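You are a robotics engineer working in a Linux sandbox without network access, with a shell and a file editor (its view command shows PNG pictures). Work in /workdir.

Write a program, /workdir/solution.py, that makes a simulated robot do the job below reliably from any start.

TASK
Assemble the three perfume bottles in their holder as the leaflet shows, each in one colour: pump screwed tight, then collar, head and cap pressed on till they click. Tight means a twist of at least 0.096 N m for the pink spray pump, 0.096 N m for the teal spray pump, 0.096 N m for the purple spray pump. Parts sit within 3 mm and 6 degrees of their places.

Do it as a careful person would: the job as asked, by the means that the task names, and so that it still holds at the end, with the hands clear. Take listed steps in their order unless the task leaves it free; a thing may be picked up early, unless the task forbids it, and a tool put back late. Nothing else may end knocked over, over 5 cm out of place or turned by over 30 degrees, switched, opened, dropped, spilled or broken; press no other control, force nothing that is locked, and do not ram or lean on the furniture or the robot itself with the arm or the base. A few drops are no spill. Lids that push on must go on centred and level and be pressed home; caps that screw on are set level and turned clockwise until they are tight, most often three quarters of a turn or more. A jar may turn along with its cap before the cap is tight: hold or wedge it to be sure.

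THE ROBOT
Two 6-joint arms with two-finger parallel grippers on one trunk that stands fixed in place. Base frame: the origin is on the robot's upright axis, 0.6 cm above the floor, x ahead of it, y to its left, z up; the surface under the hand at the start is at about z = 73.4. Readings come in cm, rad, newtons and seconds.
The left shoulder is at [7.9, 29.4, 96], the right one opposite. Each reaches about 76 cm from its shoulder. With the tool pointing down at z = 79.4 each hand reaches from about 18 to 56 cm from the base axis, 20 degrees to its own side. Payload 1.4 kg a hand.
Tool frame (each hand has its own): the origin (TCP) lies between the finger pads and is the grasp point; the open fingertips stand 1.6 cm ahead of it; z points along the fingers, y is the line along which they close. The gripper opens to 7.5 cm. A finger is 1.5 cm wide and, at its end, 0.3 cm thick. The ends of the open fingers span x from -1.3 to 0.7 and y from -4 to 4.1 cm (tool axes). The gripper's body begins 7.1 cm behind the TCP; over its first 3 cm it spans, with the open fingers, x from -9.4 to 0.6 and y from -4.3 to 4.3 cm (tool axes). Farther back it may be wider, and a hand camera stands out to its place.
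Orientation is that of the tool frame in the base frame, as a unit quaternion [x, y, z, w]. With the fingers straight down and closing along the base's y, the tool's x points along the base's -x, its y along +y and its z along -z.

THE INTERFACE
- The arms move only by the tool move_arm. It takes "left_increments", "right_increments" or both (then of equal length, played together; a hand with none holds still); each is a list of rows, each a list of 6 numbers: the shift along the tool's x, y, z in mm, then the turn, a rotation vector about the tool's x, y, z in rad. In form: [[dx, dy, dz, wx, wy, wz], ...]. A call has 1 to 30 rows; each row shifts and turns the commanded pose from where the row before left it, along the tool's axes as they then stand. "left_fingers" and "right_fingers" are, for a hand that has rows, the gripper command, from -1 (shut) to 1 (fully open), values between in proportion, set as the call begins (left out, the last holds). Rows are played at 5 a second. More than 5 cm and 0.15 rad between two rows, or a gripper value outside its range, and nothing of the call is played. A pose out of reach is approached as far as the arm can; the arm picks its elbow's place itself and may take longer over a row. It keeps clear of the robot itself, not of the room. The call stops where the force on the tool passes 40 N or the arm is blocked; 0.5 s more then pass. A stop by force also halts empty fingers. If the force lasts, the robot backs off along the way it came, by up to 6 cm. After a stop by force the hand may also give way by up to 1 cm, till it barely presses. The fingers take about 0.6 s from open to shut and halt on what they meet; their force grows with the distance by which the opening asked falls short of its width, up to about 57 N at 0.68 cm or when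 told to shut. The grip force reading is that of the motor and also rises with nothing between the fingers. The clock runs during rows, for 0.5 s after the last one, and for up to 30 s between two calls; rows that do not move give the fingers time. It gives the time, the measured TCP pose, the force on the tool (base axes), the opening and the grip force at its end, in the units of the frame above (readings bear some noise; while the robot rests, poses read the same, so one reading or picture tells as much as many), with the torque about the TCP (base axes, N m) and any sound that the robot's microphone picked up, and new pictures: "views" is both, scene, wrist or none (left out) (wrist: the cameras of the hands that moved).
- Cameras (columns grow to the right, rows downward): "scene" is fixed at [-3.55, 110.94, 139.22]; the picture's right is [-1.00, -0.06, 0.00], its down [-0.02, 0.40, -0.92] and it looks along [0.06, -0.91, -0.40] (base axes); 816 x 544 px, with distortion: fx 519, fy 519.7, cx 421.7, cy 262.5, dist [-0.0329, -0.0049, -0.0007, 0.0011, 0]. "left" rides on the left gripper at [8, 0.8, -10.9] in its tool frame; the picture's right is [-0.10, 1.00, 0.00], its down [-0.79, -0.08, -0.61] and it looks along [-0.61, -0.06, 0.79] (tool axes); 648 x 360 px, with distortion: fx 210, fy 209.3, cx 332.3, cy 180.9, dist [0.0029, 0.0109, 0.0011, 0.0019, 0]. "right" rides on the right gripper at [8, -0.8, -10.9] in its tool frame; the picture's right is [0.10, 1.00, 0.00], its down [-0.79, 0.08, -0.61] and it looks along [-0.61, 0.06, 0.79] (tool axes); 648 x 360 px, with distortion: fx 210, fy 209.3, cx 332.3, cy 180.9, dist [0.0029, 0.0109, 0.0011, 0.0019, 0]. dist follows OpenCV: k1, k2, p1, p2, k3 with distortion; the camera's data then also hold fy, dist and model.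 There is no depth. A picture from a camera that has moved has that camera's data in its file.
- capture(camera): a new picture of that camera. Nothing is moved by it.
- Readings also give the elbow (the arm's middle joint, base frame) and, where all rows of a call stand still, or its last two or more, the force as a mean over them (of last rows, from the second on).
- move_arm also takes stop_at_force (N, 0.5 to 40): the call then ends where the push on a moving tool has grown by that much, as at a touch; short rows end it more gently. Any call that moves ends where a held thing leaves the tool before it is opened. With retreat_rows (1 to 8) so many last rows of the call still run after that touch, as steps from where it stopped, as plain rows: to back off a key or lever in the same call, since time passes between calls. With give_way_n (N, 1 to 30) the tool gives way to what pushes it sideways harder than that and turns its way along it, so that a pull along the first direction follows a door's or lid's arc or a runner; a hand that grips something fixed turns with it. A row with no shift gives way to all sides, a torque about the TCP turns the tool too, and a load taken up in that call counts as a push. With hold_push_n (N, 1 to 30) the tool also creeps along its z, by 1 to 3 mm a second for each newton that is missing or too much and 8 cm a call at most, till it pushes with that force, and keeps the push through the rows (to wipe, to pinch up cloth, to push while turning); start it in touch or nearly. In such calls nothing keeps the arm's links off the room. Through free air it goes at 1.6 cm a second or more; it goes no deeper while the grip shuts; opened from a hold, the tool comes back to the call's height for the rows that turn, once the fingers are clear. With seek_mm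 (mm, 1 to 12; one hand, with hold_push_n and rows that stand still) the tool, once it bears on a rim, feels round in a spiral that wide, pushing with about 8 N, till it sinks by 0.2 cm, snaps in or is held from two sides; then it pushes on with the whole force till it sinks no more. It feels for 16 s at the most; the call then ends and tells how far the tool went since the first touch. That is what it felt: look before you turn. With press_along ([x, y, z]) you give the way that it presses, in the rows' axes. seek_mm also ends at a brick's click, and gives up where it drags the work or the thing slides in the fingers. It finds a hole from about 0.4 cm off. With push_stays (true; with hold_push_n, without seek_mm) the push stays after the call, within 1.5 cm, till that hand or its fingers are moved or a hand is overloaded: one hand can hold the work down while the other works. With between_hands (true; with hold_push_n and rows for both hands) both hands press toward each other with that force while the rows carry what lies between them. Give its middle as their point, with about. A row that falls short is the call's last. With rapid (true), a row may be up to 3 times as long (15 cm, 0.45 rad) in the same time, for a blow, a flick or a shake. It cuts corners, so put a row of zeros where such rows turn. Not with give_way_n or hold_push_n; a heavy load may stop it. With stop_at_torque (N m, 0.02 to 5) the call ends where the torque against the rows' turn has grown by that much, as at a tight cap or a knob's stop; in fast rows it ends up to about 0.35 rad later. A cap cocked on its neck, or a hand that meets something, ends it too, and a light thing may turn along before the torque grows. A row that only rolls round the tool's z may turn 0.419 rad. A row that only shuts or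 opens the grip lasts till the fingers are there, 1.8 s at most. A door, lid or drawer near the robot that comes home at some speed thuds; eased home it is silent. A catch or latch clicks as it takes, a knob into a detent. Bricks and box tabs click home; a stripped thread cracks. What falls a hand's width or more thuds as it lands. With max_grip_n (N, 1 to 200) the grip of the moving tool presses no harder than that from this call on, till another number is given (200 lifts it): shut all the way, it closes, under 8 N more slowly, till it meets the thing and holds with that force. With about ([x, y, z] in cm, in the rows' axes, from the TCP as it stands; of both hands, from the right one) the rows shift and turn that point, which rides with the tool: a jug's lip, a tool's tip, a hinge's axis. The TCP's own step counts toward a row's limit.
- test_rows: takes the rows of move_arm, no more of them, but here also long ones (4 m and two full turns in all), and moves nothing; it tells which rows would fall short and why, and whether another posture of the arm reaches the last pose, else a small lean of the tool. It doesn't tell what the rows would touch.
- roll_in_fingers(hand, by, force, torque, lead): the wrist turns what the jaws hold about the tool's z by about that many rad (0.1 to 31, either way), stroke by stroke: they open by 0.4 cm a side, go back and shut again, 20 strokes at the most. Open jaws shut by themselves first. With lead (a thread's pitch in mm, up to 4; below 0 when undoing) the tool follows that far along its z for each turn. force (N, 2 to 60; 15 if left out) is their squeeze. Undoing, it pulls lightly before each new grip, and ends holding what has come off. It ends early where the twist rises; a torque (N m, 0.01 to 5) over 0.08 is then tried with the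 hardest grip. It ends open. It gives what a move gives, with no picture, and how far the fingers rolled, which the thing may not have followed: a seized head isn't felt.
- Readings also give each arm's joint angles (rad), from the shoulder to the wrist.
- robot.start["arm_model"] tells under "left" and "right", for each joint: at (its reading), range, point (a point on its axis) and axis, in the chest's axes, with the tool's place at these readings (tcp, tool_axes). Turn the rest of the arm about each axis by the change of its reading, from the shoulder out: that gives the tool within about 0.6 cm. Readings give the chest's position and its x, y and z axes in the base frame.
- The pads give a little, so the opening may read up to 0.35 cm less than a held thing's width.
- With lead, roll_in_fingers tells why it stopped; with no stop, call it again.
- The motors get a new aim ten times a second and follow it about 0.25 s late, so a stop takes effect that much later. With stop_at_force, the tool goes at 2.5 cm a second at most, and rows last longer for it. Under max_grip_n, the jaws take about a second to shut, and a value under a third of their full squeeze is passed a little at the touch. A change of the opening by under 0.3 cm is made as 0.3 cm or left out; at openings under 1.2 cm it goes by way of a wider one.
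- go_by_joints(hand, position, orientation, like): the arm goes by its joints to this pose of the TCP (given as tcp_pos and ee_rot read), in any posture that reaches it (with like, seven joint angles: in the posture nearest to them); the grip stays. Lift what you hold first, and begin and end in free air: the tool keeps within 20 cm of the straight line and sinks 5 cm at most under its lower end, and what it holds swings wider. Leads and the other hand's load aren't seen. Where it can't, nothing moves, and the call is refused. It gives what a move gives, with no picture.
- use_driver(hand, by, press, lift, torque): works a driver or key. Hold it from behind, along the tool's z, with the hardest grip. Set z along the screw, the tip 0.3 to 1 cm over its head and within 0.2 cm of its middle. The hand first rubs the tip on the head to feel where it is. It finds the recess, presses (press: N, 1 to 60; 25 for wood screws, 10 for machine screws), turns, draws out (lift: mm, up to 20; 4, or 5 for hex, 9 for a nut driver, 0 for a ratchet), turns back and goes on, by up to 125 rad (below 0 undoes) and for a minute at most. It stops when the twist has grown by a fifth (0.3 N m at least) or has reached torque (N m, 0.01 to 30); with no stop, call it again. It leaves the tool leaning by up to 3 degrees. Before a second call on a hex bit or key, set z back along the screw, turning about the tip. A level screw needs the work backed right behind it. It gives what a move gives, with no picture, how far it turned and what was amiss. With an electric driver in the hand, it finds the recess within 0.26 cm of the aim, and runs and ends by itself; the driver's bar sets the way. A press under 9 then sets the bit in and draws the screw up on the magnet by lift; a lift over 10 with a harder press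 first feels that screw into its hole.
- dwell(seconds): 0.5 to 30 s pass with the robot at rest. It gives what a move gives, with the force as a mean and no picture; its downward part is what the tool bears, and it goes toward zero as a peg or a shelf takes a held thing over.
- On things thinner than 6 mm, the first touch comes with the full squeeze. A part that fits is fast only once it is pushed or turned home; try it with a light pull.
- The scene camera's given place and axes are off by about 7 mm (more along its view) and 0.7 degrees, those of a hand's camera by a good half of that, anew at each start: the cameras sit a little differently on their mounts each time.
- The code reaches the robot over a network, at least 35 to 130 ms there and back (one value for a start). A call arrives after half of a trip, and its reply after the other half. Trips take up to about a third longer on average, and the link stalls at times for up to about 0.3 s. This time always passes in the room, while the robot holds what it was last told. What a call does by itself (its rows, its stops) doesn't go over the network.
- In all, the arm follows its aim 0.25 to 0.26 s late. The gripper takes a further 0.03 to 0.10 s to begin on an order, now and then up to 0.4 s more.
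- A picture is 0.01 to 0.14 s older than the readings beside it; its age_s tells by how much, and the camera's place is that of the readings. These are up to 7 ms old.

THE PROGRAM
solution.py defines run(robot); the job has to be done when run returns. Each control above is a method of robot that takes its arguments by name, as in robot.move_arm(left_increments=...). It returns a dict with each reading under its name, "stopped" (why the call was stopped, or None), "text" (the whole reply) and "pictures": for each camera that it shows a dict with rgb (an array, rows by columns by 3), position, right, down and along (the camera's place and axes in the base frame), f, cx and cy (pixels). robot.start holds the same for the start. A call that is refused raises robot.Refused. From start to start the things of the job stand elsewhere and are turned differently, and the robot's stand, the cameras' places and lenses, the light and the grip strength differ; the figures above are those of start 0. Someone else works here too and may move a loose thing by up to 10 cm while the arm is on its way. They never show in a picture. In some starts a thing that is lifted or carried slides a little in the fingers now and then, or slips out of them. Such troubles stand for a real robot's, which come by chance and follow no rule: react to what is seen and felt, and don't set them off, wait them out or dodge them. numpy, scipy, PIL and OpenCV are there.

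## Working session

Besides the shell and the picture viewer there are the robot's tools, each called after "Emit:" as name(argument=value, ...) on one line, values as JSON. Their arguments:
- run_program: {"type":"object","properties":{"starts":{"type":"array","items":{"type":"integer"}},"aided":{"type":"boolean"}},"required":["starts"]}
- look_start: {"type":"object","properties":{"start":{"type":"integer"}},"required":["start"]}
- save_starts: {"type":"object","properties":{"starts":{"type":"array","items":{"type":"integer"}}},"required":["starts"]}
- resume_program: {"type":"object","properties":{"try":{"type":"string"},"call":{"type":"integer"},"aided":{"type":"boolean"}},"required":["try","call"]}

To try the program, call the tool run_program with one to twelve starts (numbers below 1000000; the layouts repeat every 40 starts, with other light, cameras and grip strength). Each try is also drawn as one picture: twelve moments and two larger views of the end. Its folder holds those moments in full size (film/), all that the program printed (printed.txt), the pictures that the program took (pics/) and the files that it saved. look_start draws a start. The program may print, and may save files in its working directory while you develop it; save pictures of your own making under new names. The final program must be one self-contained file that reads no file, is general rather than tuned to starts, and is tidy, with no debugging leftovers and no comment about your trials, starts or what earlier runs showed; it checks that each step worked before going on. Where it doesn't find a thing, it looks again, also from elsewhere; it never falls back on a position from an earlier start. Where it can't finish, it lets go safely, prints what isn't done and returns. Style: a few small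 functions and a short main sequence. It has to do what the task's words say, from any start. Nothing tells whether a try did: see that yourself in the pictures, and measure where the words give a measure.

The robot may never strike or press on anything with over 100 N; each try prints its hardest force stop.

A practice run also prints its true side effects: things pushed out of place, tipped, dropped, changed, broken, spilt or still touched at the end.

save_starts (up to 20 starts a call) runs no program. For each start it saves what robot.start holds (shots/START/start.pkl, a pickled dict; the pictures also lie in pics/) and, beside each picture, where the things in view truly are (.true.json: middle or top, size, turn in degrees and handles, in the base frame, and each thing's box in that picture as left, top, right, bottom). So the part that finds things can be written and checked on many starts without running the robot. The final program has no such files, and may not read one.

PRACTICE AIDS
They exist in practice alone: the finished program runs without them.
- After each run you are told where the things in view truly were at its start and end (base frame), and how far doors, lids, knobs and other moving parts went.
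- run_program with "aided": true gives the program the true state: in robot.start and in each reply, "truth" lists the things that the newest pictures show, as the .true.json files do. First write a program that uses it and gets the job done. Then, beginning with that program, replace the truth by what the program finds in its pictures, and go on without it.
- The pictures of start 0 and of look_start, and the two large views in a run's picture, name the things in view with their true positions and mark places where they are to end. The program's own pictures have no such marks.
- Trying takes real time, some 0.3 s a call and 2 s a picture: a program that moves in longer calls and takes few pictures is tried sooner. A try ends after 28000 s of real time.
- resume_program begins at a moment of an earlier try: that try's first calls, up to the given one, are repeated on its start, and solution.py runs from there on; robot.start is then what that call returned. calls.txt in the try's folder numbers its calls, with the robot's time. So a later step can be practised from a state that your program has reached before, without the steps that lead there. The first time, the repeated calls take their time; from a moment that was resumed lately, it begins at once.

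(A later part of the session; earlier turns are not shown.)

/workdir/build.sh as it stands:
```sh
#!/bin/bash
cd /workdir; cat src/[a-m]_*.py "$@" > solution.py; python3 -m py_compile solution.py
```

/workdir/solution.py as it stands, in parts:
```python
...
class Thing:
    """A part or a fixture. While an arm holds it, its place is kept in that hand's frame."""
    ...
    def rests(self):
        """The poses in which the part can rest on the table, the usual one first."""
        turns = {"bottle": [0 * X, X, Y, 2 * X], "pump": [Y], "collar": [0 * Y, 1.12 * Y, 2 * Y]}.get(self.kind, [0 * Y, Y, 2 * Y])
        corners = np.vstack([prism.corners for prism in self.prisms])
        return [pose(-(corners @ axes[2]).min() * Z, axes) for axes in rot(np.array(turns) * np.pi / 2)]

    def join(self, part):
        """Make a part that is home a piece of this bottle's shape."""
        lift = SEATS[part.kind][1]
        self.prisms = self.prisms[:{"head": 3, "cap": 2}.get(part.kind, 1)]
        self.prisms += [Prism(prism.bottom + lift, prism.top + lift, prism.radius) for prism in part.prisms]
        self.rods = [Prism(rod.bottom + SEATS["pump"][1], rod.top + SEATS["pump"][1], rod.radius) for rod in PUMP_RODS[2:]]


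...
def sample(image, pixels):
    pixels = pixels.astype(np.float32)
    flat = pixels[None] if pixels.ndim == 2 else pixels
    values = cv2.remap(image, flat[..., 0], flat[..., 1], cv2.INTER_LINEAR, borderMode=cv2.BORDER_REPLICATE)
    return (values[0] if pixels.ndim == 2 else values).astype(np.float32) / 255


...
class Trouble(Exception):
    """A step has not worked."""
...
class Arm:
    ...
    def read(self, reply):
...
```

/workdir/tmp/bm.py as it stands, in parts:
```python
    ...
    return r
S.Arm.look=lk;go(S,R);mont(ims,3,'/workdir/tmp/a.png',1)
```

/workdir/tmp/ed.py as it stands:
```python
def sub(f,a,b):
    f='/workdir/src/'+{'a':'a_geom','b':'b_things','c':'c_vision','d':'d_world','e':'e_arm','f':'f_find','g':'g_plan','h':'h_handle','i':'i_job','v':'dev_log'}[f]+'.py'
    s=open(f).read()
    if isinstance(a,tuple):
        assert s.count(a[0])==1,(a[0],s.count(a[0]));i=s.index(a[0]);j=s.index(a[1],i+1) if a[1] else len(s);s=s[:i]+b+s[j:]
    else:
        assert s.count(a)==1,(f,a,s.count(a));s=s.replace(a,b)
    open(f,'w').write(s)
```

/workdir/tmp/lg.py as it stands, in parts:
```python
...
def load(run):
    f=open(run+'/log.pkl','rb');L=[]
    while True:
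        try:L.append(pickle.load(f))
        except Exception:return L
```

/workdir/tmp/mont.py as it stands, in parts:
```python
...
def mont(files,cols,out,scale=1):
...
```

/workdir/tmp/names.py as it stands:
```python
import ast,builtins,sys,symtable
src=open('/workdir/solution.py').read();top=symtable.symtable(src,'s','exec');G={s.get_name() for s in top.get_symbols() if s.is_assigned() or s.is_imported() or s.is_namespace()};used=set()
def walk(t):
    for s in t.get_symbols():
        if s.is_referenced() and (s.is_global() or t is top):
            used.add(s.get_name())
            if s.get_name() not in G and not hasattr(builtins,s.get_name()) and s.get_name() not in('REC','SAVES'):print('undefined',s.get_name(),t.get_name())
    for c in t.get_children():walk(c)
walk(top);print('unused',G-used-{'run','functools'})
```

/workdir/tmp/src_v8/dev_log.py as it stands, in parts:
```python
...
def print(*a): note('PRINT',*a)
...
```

View /workdir/runs/037_start66/film.png

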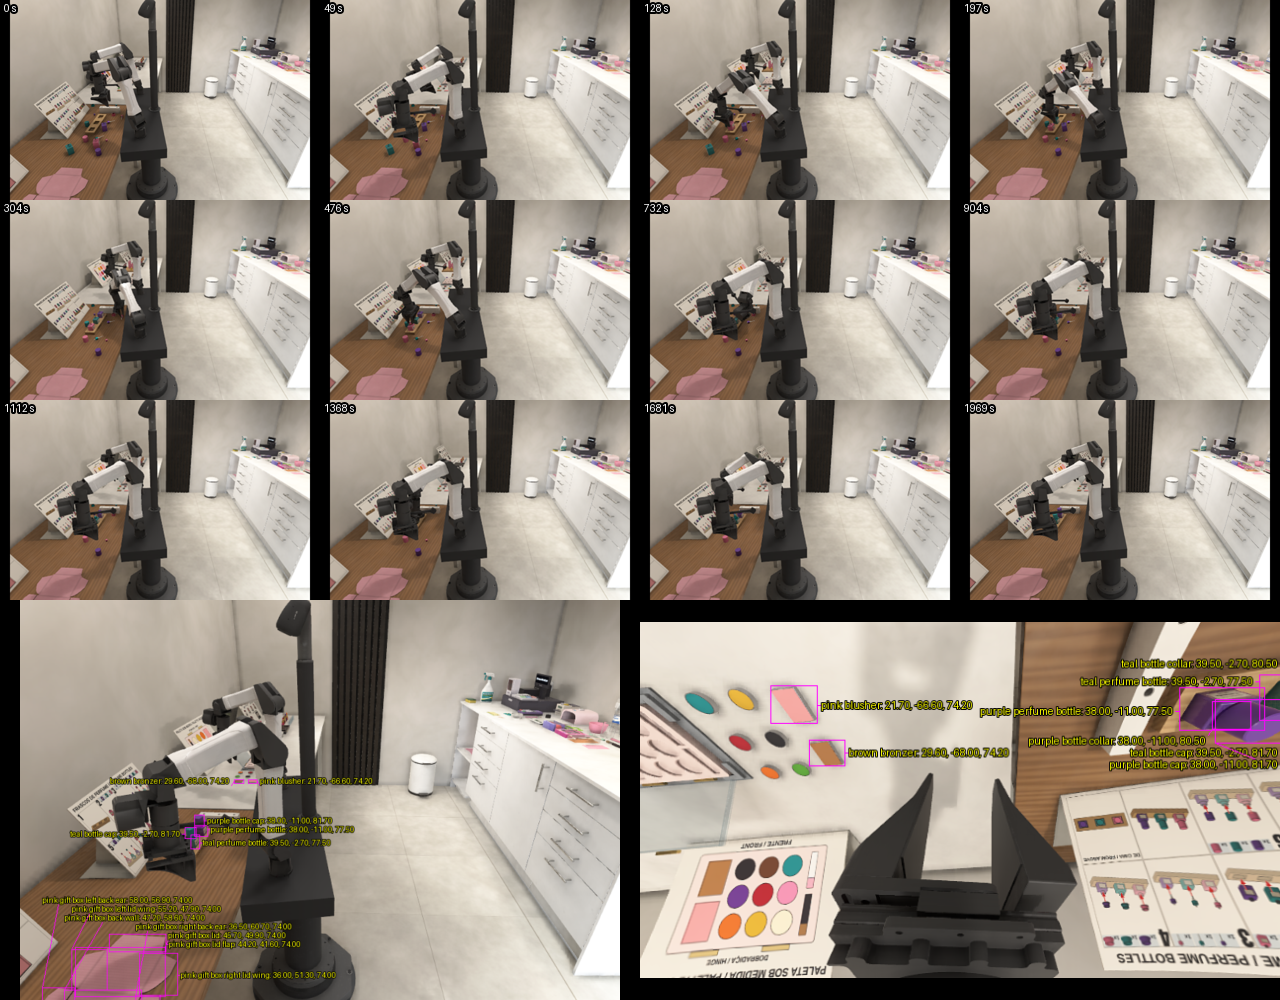

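```bash
cd /workdir/tmp; export OMP_NUM_THREADS=1; ls ../runs/037_start66; ls ../runs/037_start66/pics | tail -4; ls ../runs/037_start66/pics | wc -l; tail -14 ../runs/037_start66/calls.txt | cut -c1-200; grep -c snap ../runs/037_start66/calls.txt
cat > last.py <<'E'
import sys,glob,cv2;from mont import *
ims=[]
for d in sorted(glob.glob('/workdir/runs/'+sys.argv[1])):
    p=sorted(glob.glob(d+'/pics/*.png')+glob.glob(d+'/pics/*.jpg'),key=lambda f:int(f.split('/')[-1].split('_')[0]))[-1]
    im=cv2.imread(p);cv2.putText(im,d.split('_')[-1]+' '+p.split('/')[-1],(5,20),0,.7,(0,255,255),2);ims.append(im)
mont(ims,3,'/workdir/tmp/a.png',.85)
E
python3 last.py '037_*'
```

```text
calls.txt
film
film.png
log.pkl
notes.txt
over.pkl
pics
printed.txt
saves.pkl
solution.py
995_right.json
995_right.png
997_right.json
997_right.png
574
1604 1949.6 s move_arm
1605 1950.5 s move_arm
1606 1951.7 s move_arm
1607 1953.9 s move_arm
1608 1954.6 s move_arm
1609 1955.9 s move_arm
1610 1956.7 s move_arm
1611 1957.7 s move_arm
1612 1958.5 s move_arm
1613 1959.7 s move_arm
1614 1965.5 s move_arm
1615 1966.7 s move_arm
1616 1967.8 s move_arm
1617 1969.0 s move_arm
0
```

View /workdir/tmp/a.png

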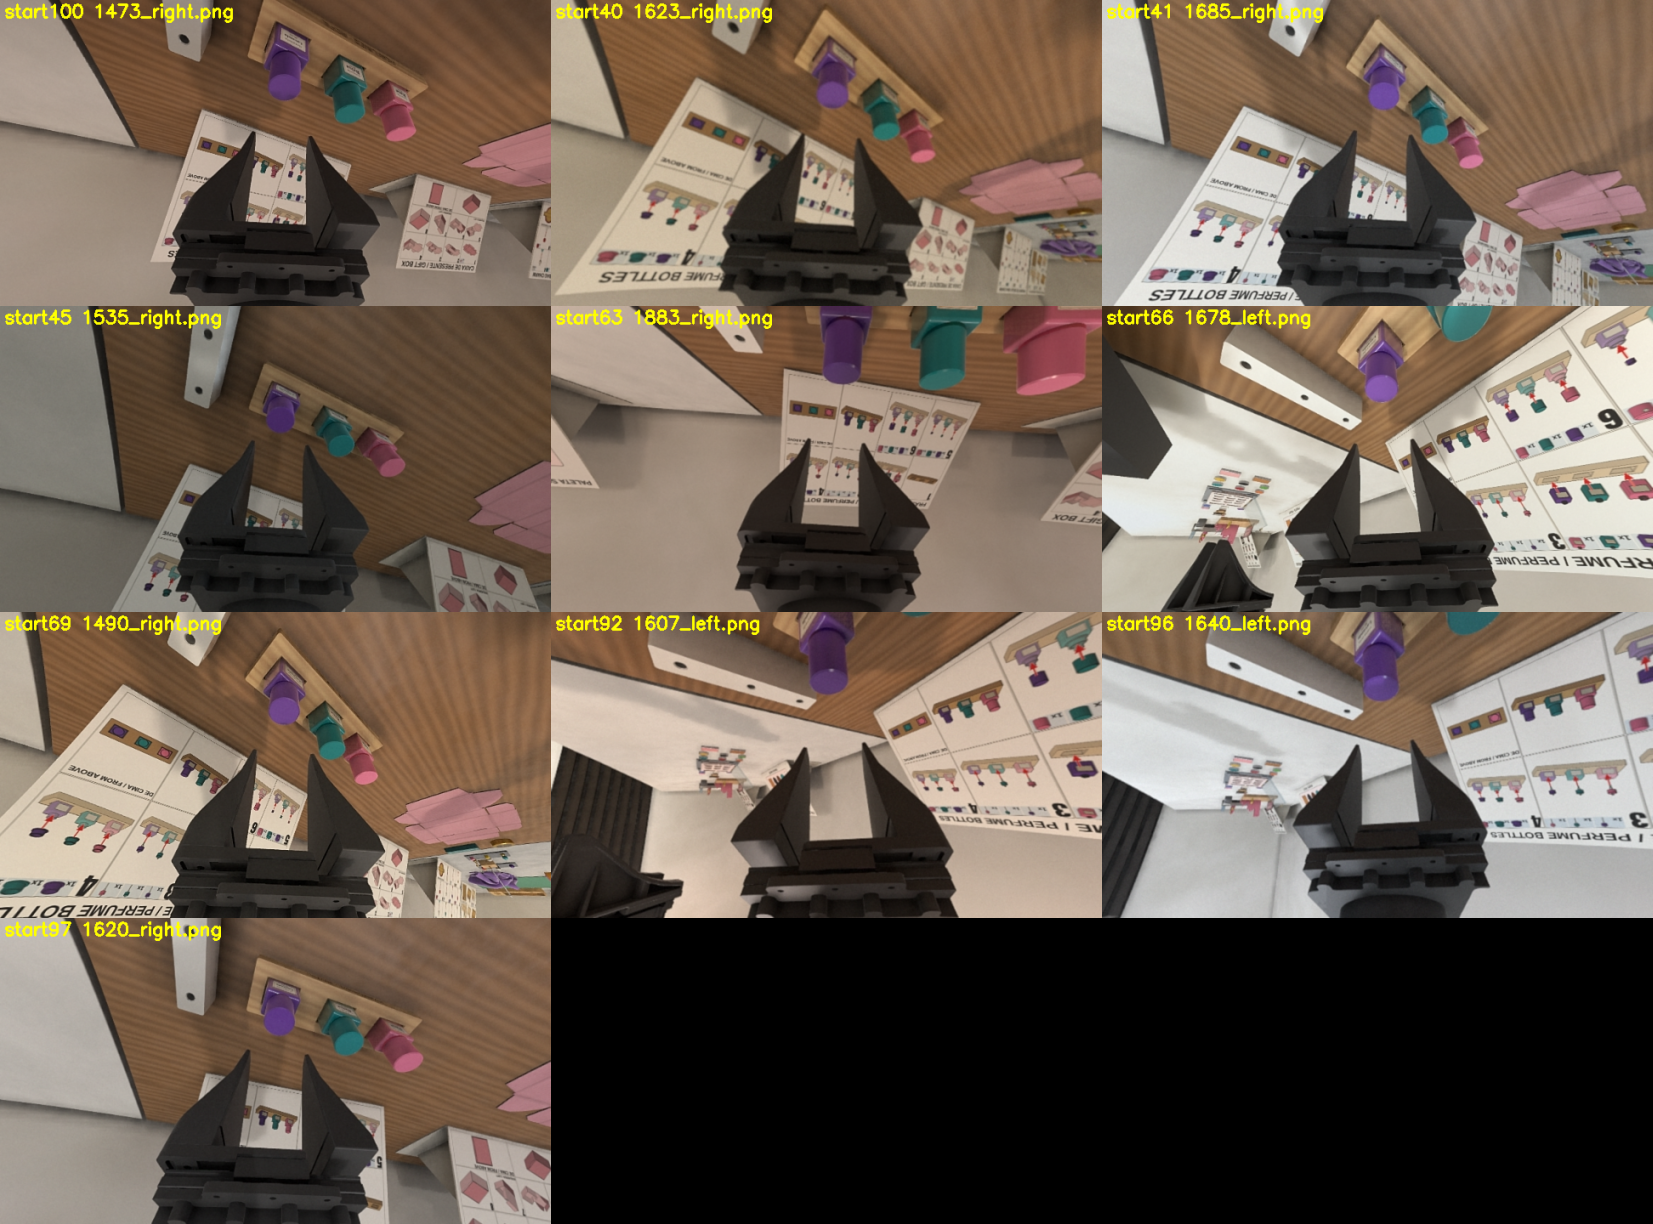

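```bash
cd /workdir/tmp; export OMP_NUM_THREADS=1; cat > last2.py <<'E'
import sys,glob,cv2;from mont import *
ims=[]
for a in sys.argv[1:]:
    d,*ks=a.split(':');P=sorted(glob.glob('/workdir/runs/'+d+'/pics/*.png'),key=lambda f:int(f.split('/')[-1].split('_')[0]))
    for k in ks:
        p=P[int(k)];im=cv2.resize(cv2.imread(p),(648,360));cv2.putText(im,d.split('_')[-1]+' '+p.split('/')[-1],(5,20),0,.7,(0,255,255),2);ims.append(im)
mont(ims,3,'/workdir/tmp/a.png',.85)
E
python3 last2.py 037_start66:-27:-14:-12 037_start96:-27:-14:-12 033_start4:6:9:16:19:-1:-3; cat ../runs/033_start4/notes.txt | head -20 | cut -c1-150; python3 - <<'E'
import pickle
s=pickle.load(open('/workdir/runs/033_start4/log.pkl','rb'))[2]
for t in s['truth']:print(t['name'],t['centre'],t.get('yaw'),t.get('tilt'),t.get('size'))
E
```

```text
[41]   found pink collar 0.4 [ 78.66 -11.03   0.82] 1.0
[41]   found teal collar 0.42 [ 68.73 -22.29   0.82] 1.0
[41] SEARCH pink collar
[45]   plan pink collar NONE
[45] PRINT Trying again, since there is no room for the jaws.
[45]   plan pink collar NONE
[45] PRINT Trying again, since there is no room for the jaws.
[45]   plan pink collar NONE
[45] PRINT Trying again, since there is no room for the jaws.
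[45]   plan purple collar NONE
[45] PRINT Trying again, since there is no room for the jaws.
[45]   plan purple collar NONE
[45] PRINT Trying again, since there is no room for the jaws.
[45]   plan purple collar NONE
[45] PRINT Trying again, since there is no room for the jaws.
[45]   plan purple collar NONE
[45] PRINT Trying again, since there is no room for the jaws.
[45] ADVANCE pink bottle [28.53  5.89  3.11] up 1.00 cpu 37
[45]   plan pink bottle 6.6 left seat lean 12 rel 12 w 3.36
[66]   picked 3.39 23.6 [-0.32 -0.02  0.08 -0.   -0.    0.  ]
pink perfume bottle [28.4, 5.9, 78.0] 49.0 0 [4.2, 3.4, 6.2]
teal perfume bottle [48.6, 33.5, 78.0] 108.0 0 [4.2, 3.4, 6.2]
purple perfume bottle [39.3, 15.1, 78.0] -77.0 0 [4.2, 3.4, 6.2]
pink spray pump [43.0, 2.7, 76.0] 89.0 90 [2.1, 2.1, 6.7]
pink spray head [53.5, -22.8, 75.6] 19.0 0 [1.4, 1.4, 1.3]
pink bottle cap [44.7, 24.2, 76.7] -120.0 0 [3.3, 3.3, 3.6]
teal spray pump [43.5, -8.4, 76.0] -141.0 90 [2.1, 2.1, 6.7]
teal bottle collar [68.7, -22.4, 75.8] 16.0 0 [3.3, 3.3, 1.7]
teal spray head [46.1, 19.0, 75.6] 73.0 0 [1.4, 1.4, 1.3]
teal bottle cap [58.1, -7.3, 76.7] -81.0 0 [3.3, 3.3, 3.6]
purple spray pump [60.4, -20.5, 76.0] 159.0 90 [2.1, 2.1, 6.7]
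purple spray head [67.1, 4.6, 75.6] 176.0 0 [1.4, 1.4, 1.3]
purple bottle cap [19.7, 10.3, 76.7] 138.0 0 [3.3, 3.3, 3.6]
pink gift box lid flap [21.0, 31.6, 75.1] None None None
pink gift box lid [14.9, 37.3, 75.1] None None None
pink gift box left lid wing [21.7, 44.2, 75.1] None None None
```

View /workdir/tmp/a.png

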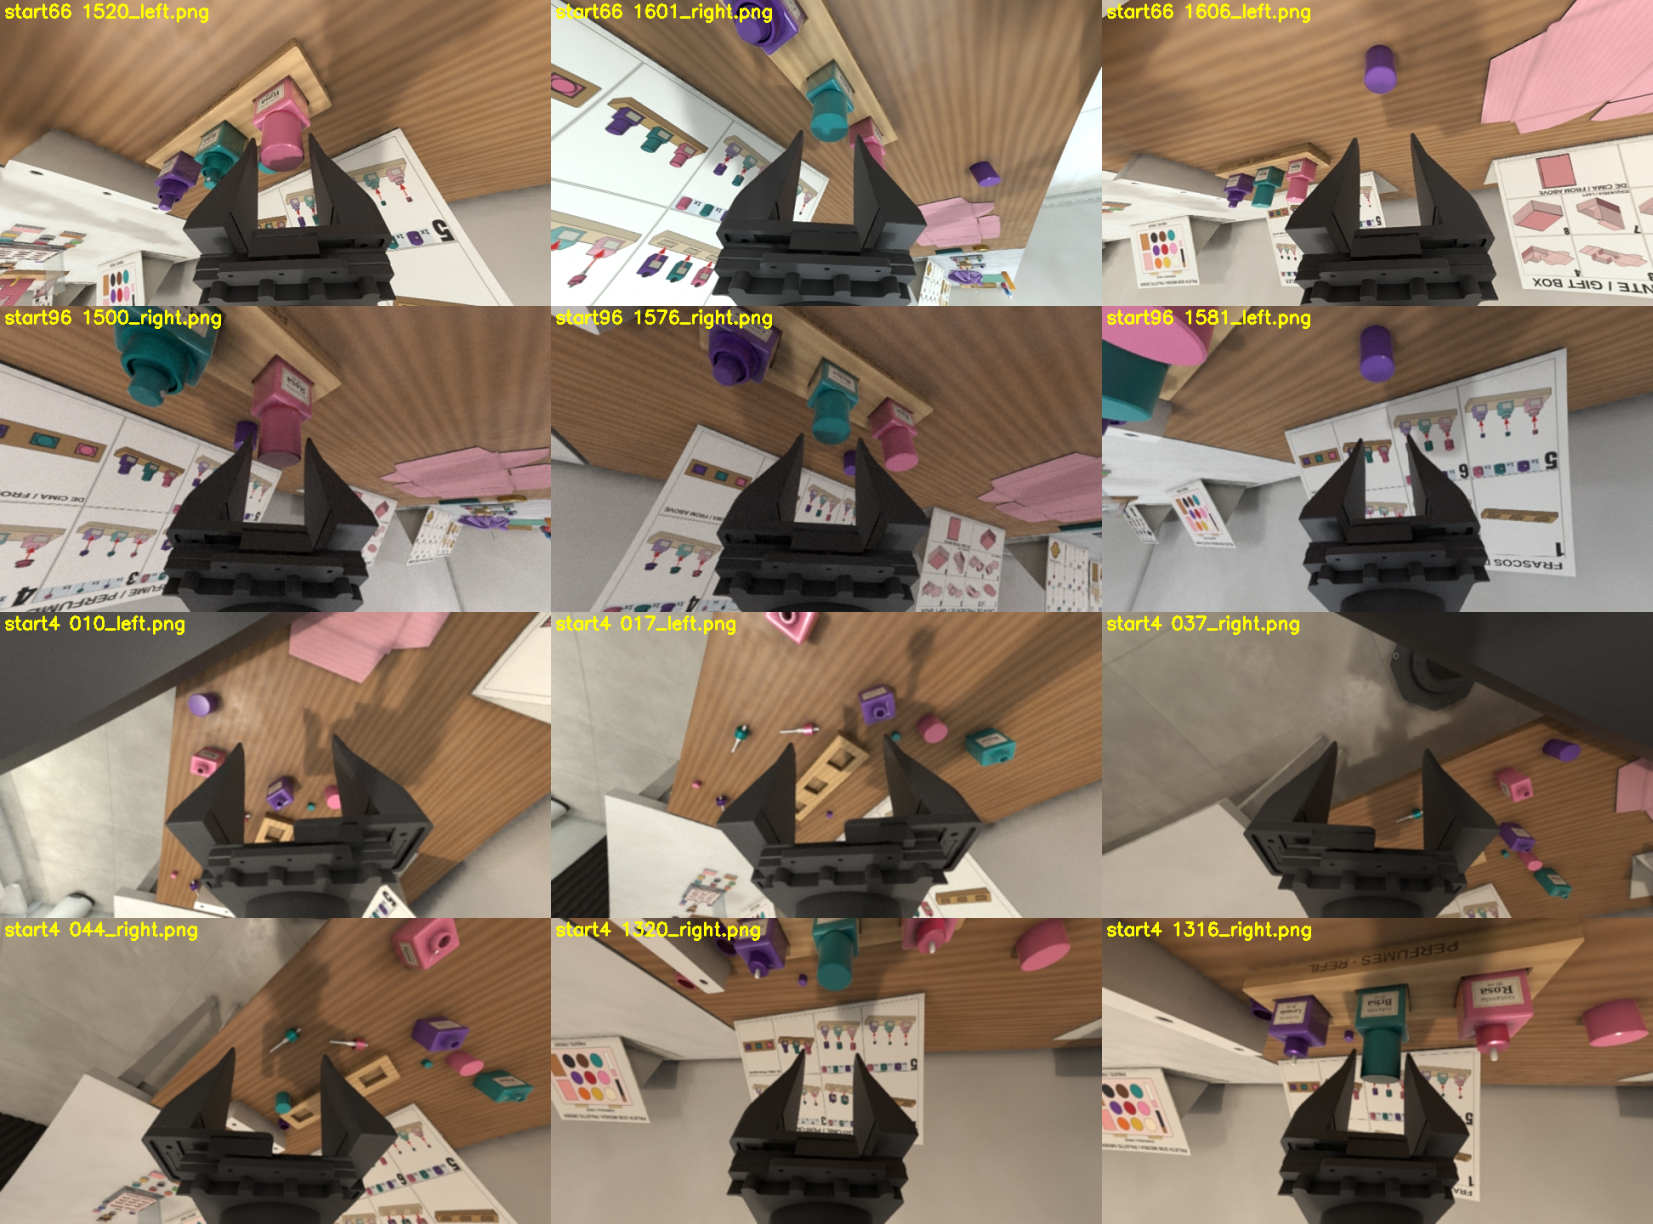

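```bash
cd /workdir/tmp; export OMP_NUM_THREADS=1; python3 - <<'E'
import pickle,numpy as np,glob,re
for d in sorted(glob.glob('../runs/037_*')):
    N=open(d+'/notes.txt').read()
    st=[(int(a),s) for a,s in re.findall(r'\[(\d+)\]   strokes (\w+)',N)];en=[int(a) for a in re.findall(r'\[(\d+)\]   stroke True',N)]
    f=open(d+'/log.pkl','rb');L=[]
    while 1:
        try:_,k,o=pickle.load(f);o.pop('pictures',0);L.append((k,o))
        except EOFError:break
    out=[]
    for e in en:
        a,s=[x for x in st if x[0]<e][-1]
        m=[o[s+'_moment'][2] for k,o in L[a+8:e] if o[s+'_finger_force']>10 and s+'_fingers' not in k]
        out.append(f"free {np.median(m):.2f} peak {max(m[-6:]):.2f}")
    print(d[8:],' | '.join(out))
E
cat > e1.py <<'E'
from ed import sub
sub('i','raise Trouble("there is no room for the jaws")','raise Trouble("no hand can get at the part")')
E
python3 e1.py; cd ..; ./build.sh; python3 tmp/names.py; grep -n -i -E "truth|pickle|open\(|start [0-9]|trial run|earlier run|debug|TODO" solution.py; awk 'length>130' solution.py | wc -l; wc -l solution.py; python3 -m pyflakes solution.py 2>&1 | head; python3 - <<'E'
import re
s=open('/workdir/solution.py').read()
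for m in re.finditer(r'(\n+)# -{20,} (.*)(\n+)',s):print(len(m[1])-1,m[2],len(m[3])-1)
E
```

```text
037_start100 free 0.09 peak 0.24 | free 0.08 peak 0.28 | free 0.07 peak 0.26
037_start40 free 0.06 peak 0.25 | free 0.07 peak 0.25 | free 0.09 peak 0.31
037_start41 free 0.09 peak 0.26 | free 0.09 peak 0.24 | free 0.07 peak 0.31
037_start45 free 0.05 peak 0.23 | free 0.07 peak 0.28 | free 0.07 peak 0.31
037_start63 free 0.08 peak 0.31 | free 0.10 peak 0.35 | free 0.10 peak 0.25
037_start66 free 0.07 peak 0.32 | free 0.08 peak 0.28 | free 0.09 peak 0.27
037_start69 free 0.09 peak 0.28 | free 0.09 peak 0.27 | free 0.07 peak 0.27
037_start92 free 0.09 peak 0.28 | free 0.08 peak 0.27 | free 0.09 peak 0.27
037_start96 free 0.09 peak 0.36 | free 0.09 peak 0.32 | free 0.08 peak 0.31
037_start97 free 0.08 peak 0.29 | free 0.08 peak 0.34 | free 0.07 peak 0.29
unused {'CORNERS'}
1
1931 solution.py
python3.13: No module named pyflakes
1 geometry 1
2 kinematics 1
2 things 1
2 the hand's shape 1
2 pictures 1
2 outlines 1
2 the model of the room 1
2 arms 1
3 finding things 1
2 planning 1
2 looking around 1
2 handling 1
2 the job 1
```

```bash
cd /workdir; awk 'length>130 {print FILENAME": "length": "$0}' src/[a-m]_*.py; tail -c 60 src/e_arm.py | od -c | tail -3; sed -i '1{/^$/d}' src/f_find.py; ./build.sh; python3 - <<'E'
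import re,random
s=open('/workdir/solution.py').read()
print([len(m[1])-1 for m in re.finditer(r'(\n+)# -{20,} (.*)(\n+)',s)])
r=random.SystemRandom().sample(range(200,1000000),20);print(r[:10],[x%40 for x in r[:10]]);print(r[10:],[x%40 for x in r[10:]])
E
md5sum solution.py; df -h /workdir | tail -1
```

```text
src/b_things.py: 131:         turns = {"bottle": [0 * X, X, Y, 2 * X], "pump": [Y], "collar": [0 * Y, 1.12 * Y, 2 * Y]}.get(self.kind, [0 * Y, Y, 2 * Y])
0000040   .   f   r   e   e       =       p   i   c   t   u   r   e   .
0000060   u   n   h   i   d   d   e   n   (   )  \n  \n
0000074
[1, 2, 2, 2, 2, 2, 2, 2, 2, 2, 2, 2, 2]
[731363, 498331, 771043, 202919, 262364, 118290, 467149, 899174, 93351, 223471] [3, 11, 3, 39, 4, 10, 29, 14, 31, 31]
[288286, 310843, 755277, 52694, 589601, 611965, 366399, 57543, 909016, 340493] [6, 3, 37, 14, 1, 5, 39, 23, 16, 13]
b695255567d9c9d17bd795bc1990dec1  solution.py
/dev/vda        252G   30G   52G  37% /
```

```bash
cd /workdir/tmp; cat > e1.py <<'E'
from ed import sub
sub('b','''"collar": [0 * Y, 1.12 * Y, 2 * Y]}.get(self.kind, [0 * Y, Y, 2 * Y])
''','''"collar": [0 * Y, 1.12 * Y, 2 * Y],
                 "head": [0 * Y, Y, 2 * Y], "cap": [0 * Y, Y, 2 * Y]}[self.kind]
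''')
E
python3 e1.py; cd ..; grep -n "rests()" src/[a-m]_*.py | cut -c1-150; ./build.sh; python3 -c "
import solution as S
print([len(S.Thing(k,'pink').rests()) for k in S.KINDS])"; md5sum solution.py; cp -r src tmp/src_v9
```

```text
src/f_find.py:217:    for rest in thing.rests()[:None if thing.handled else 1]:
src/f_find.py:245:    for rest in thing.rests():
src/g_plan.py:134:    for rests in (thing.rests()[:1], thing.rests()[1:]):
src/i_job.py:118:    for rests, least in itertools.product((thing.rests(), [pose(-(thing.skin @ axes[2]).min() * Z, axes)]), (2, -np.inf)):
[4, 1, 3, 3, 3]
eacb66511bfcf0b66318e6e76773c64c  solution.py
```

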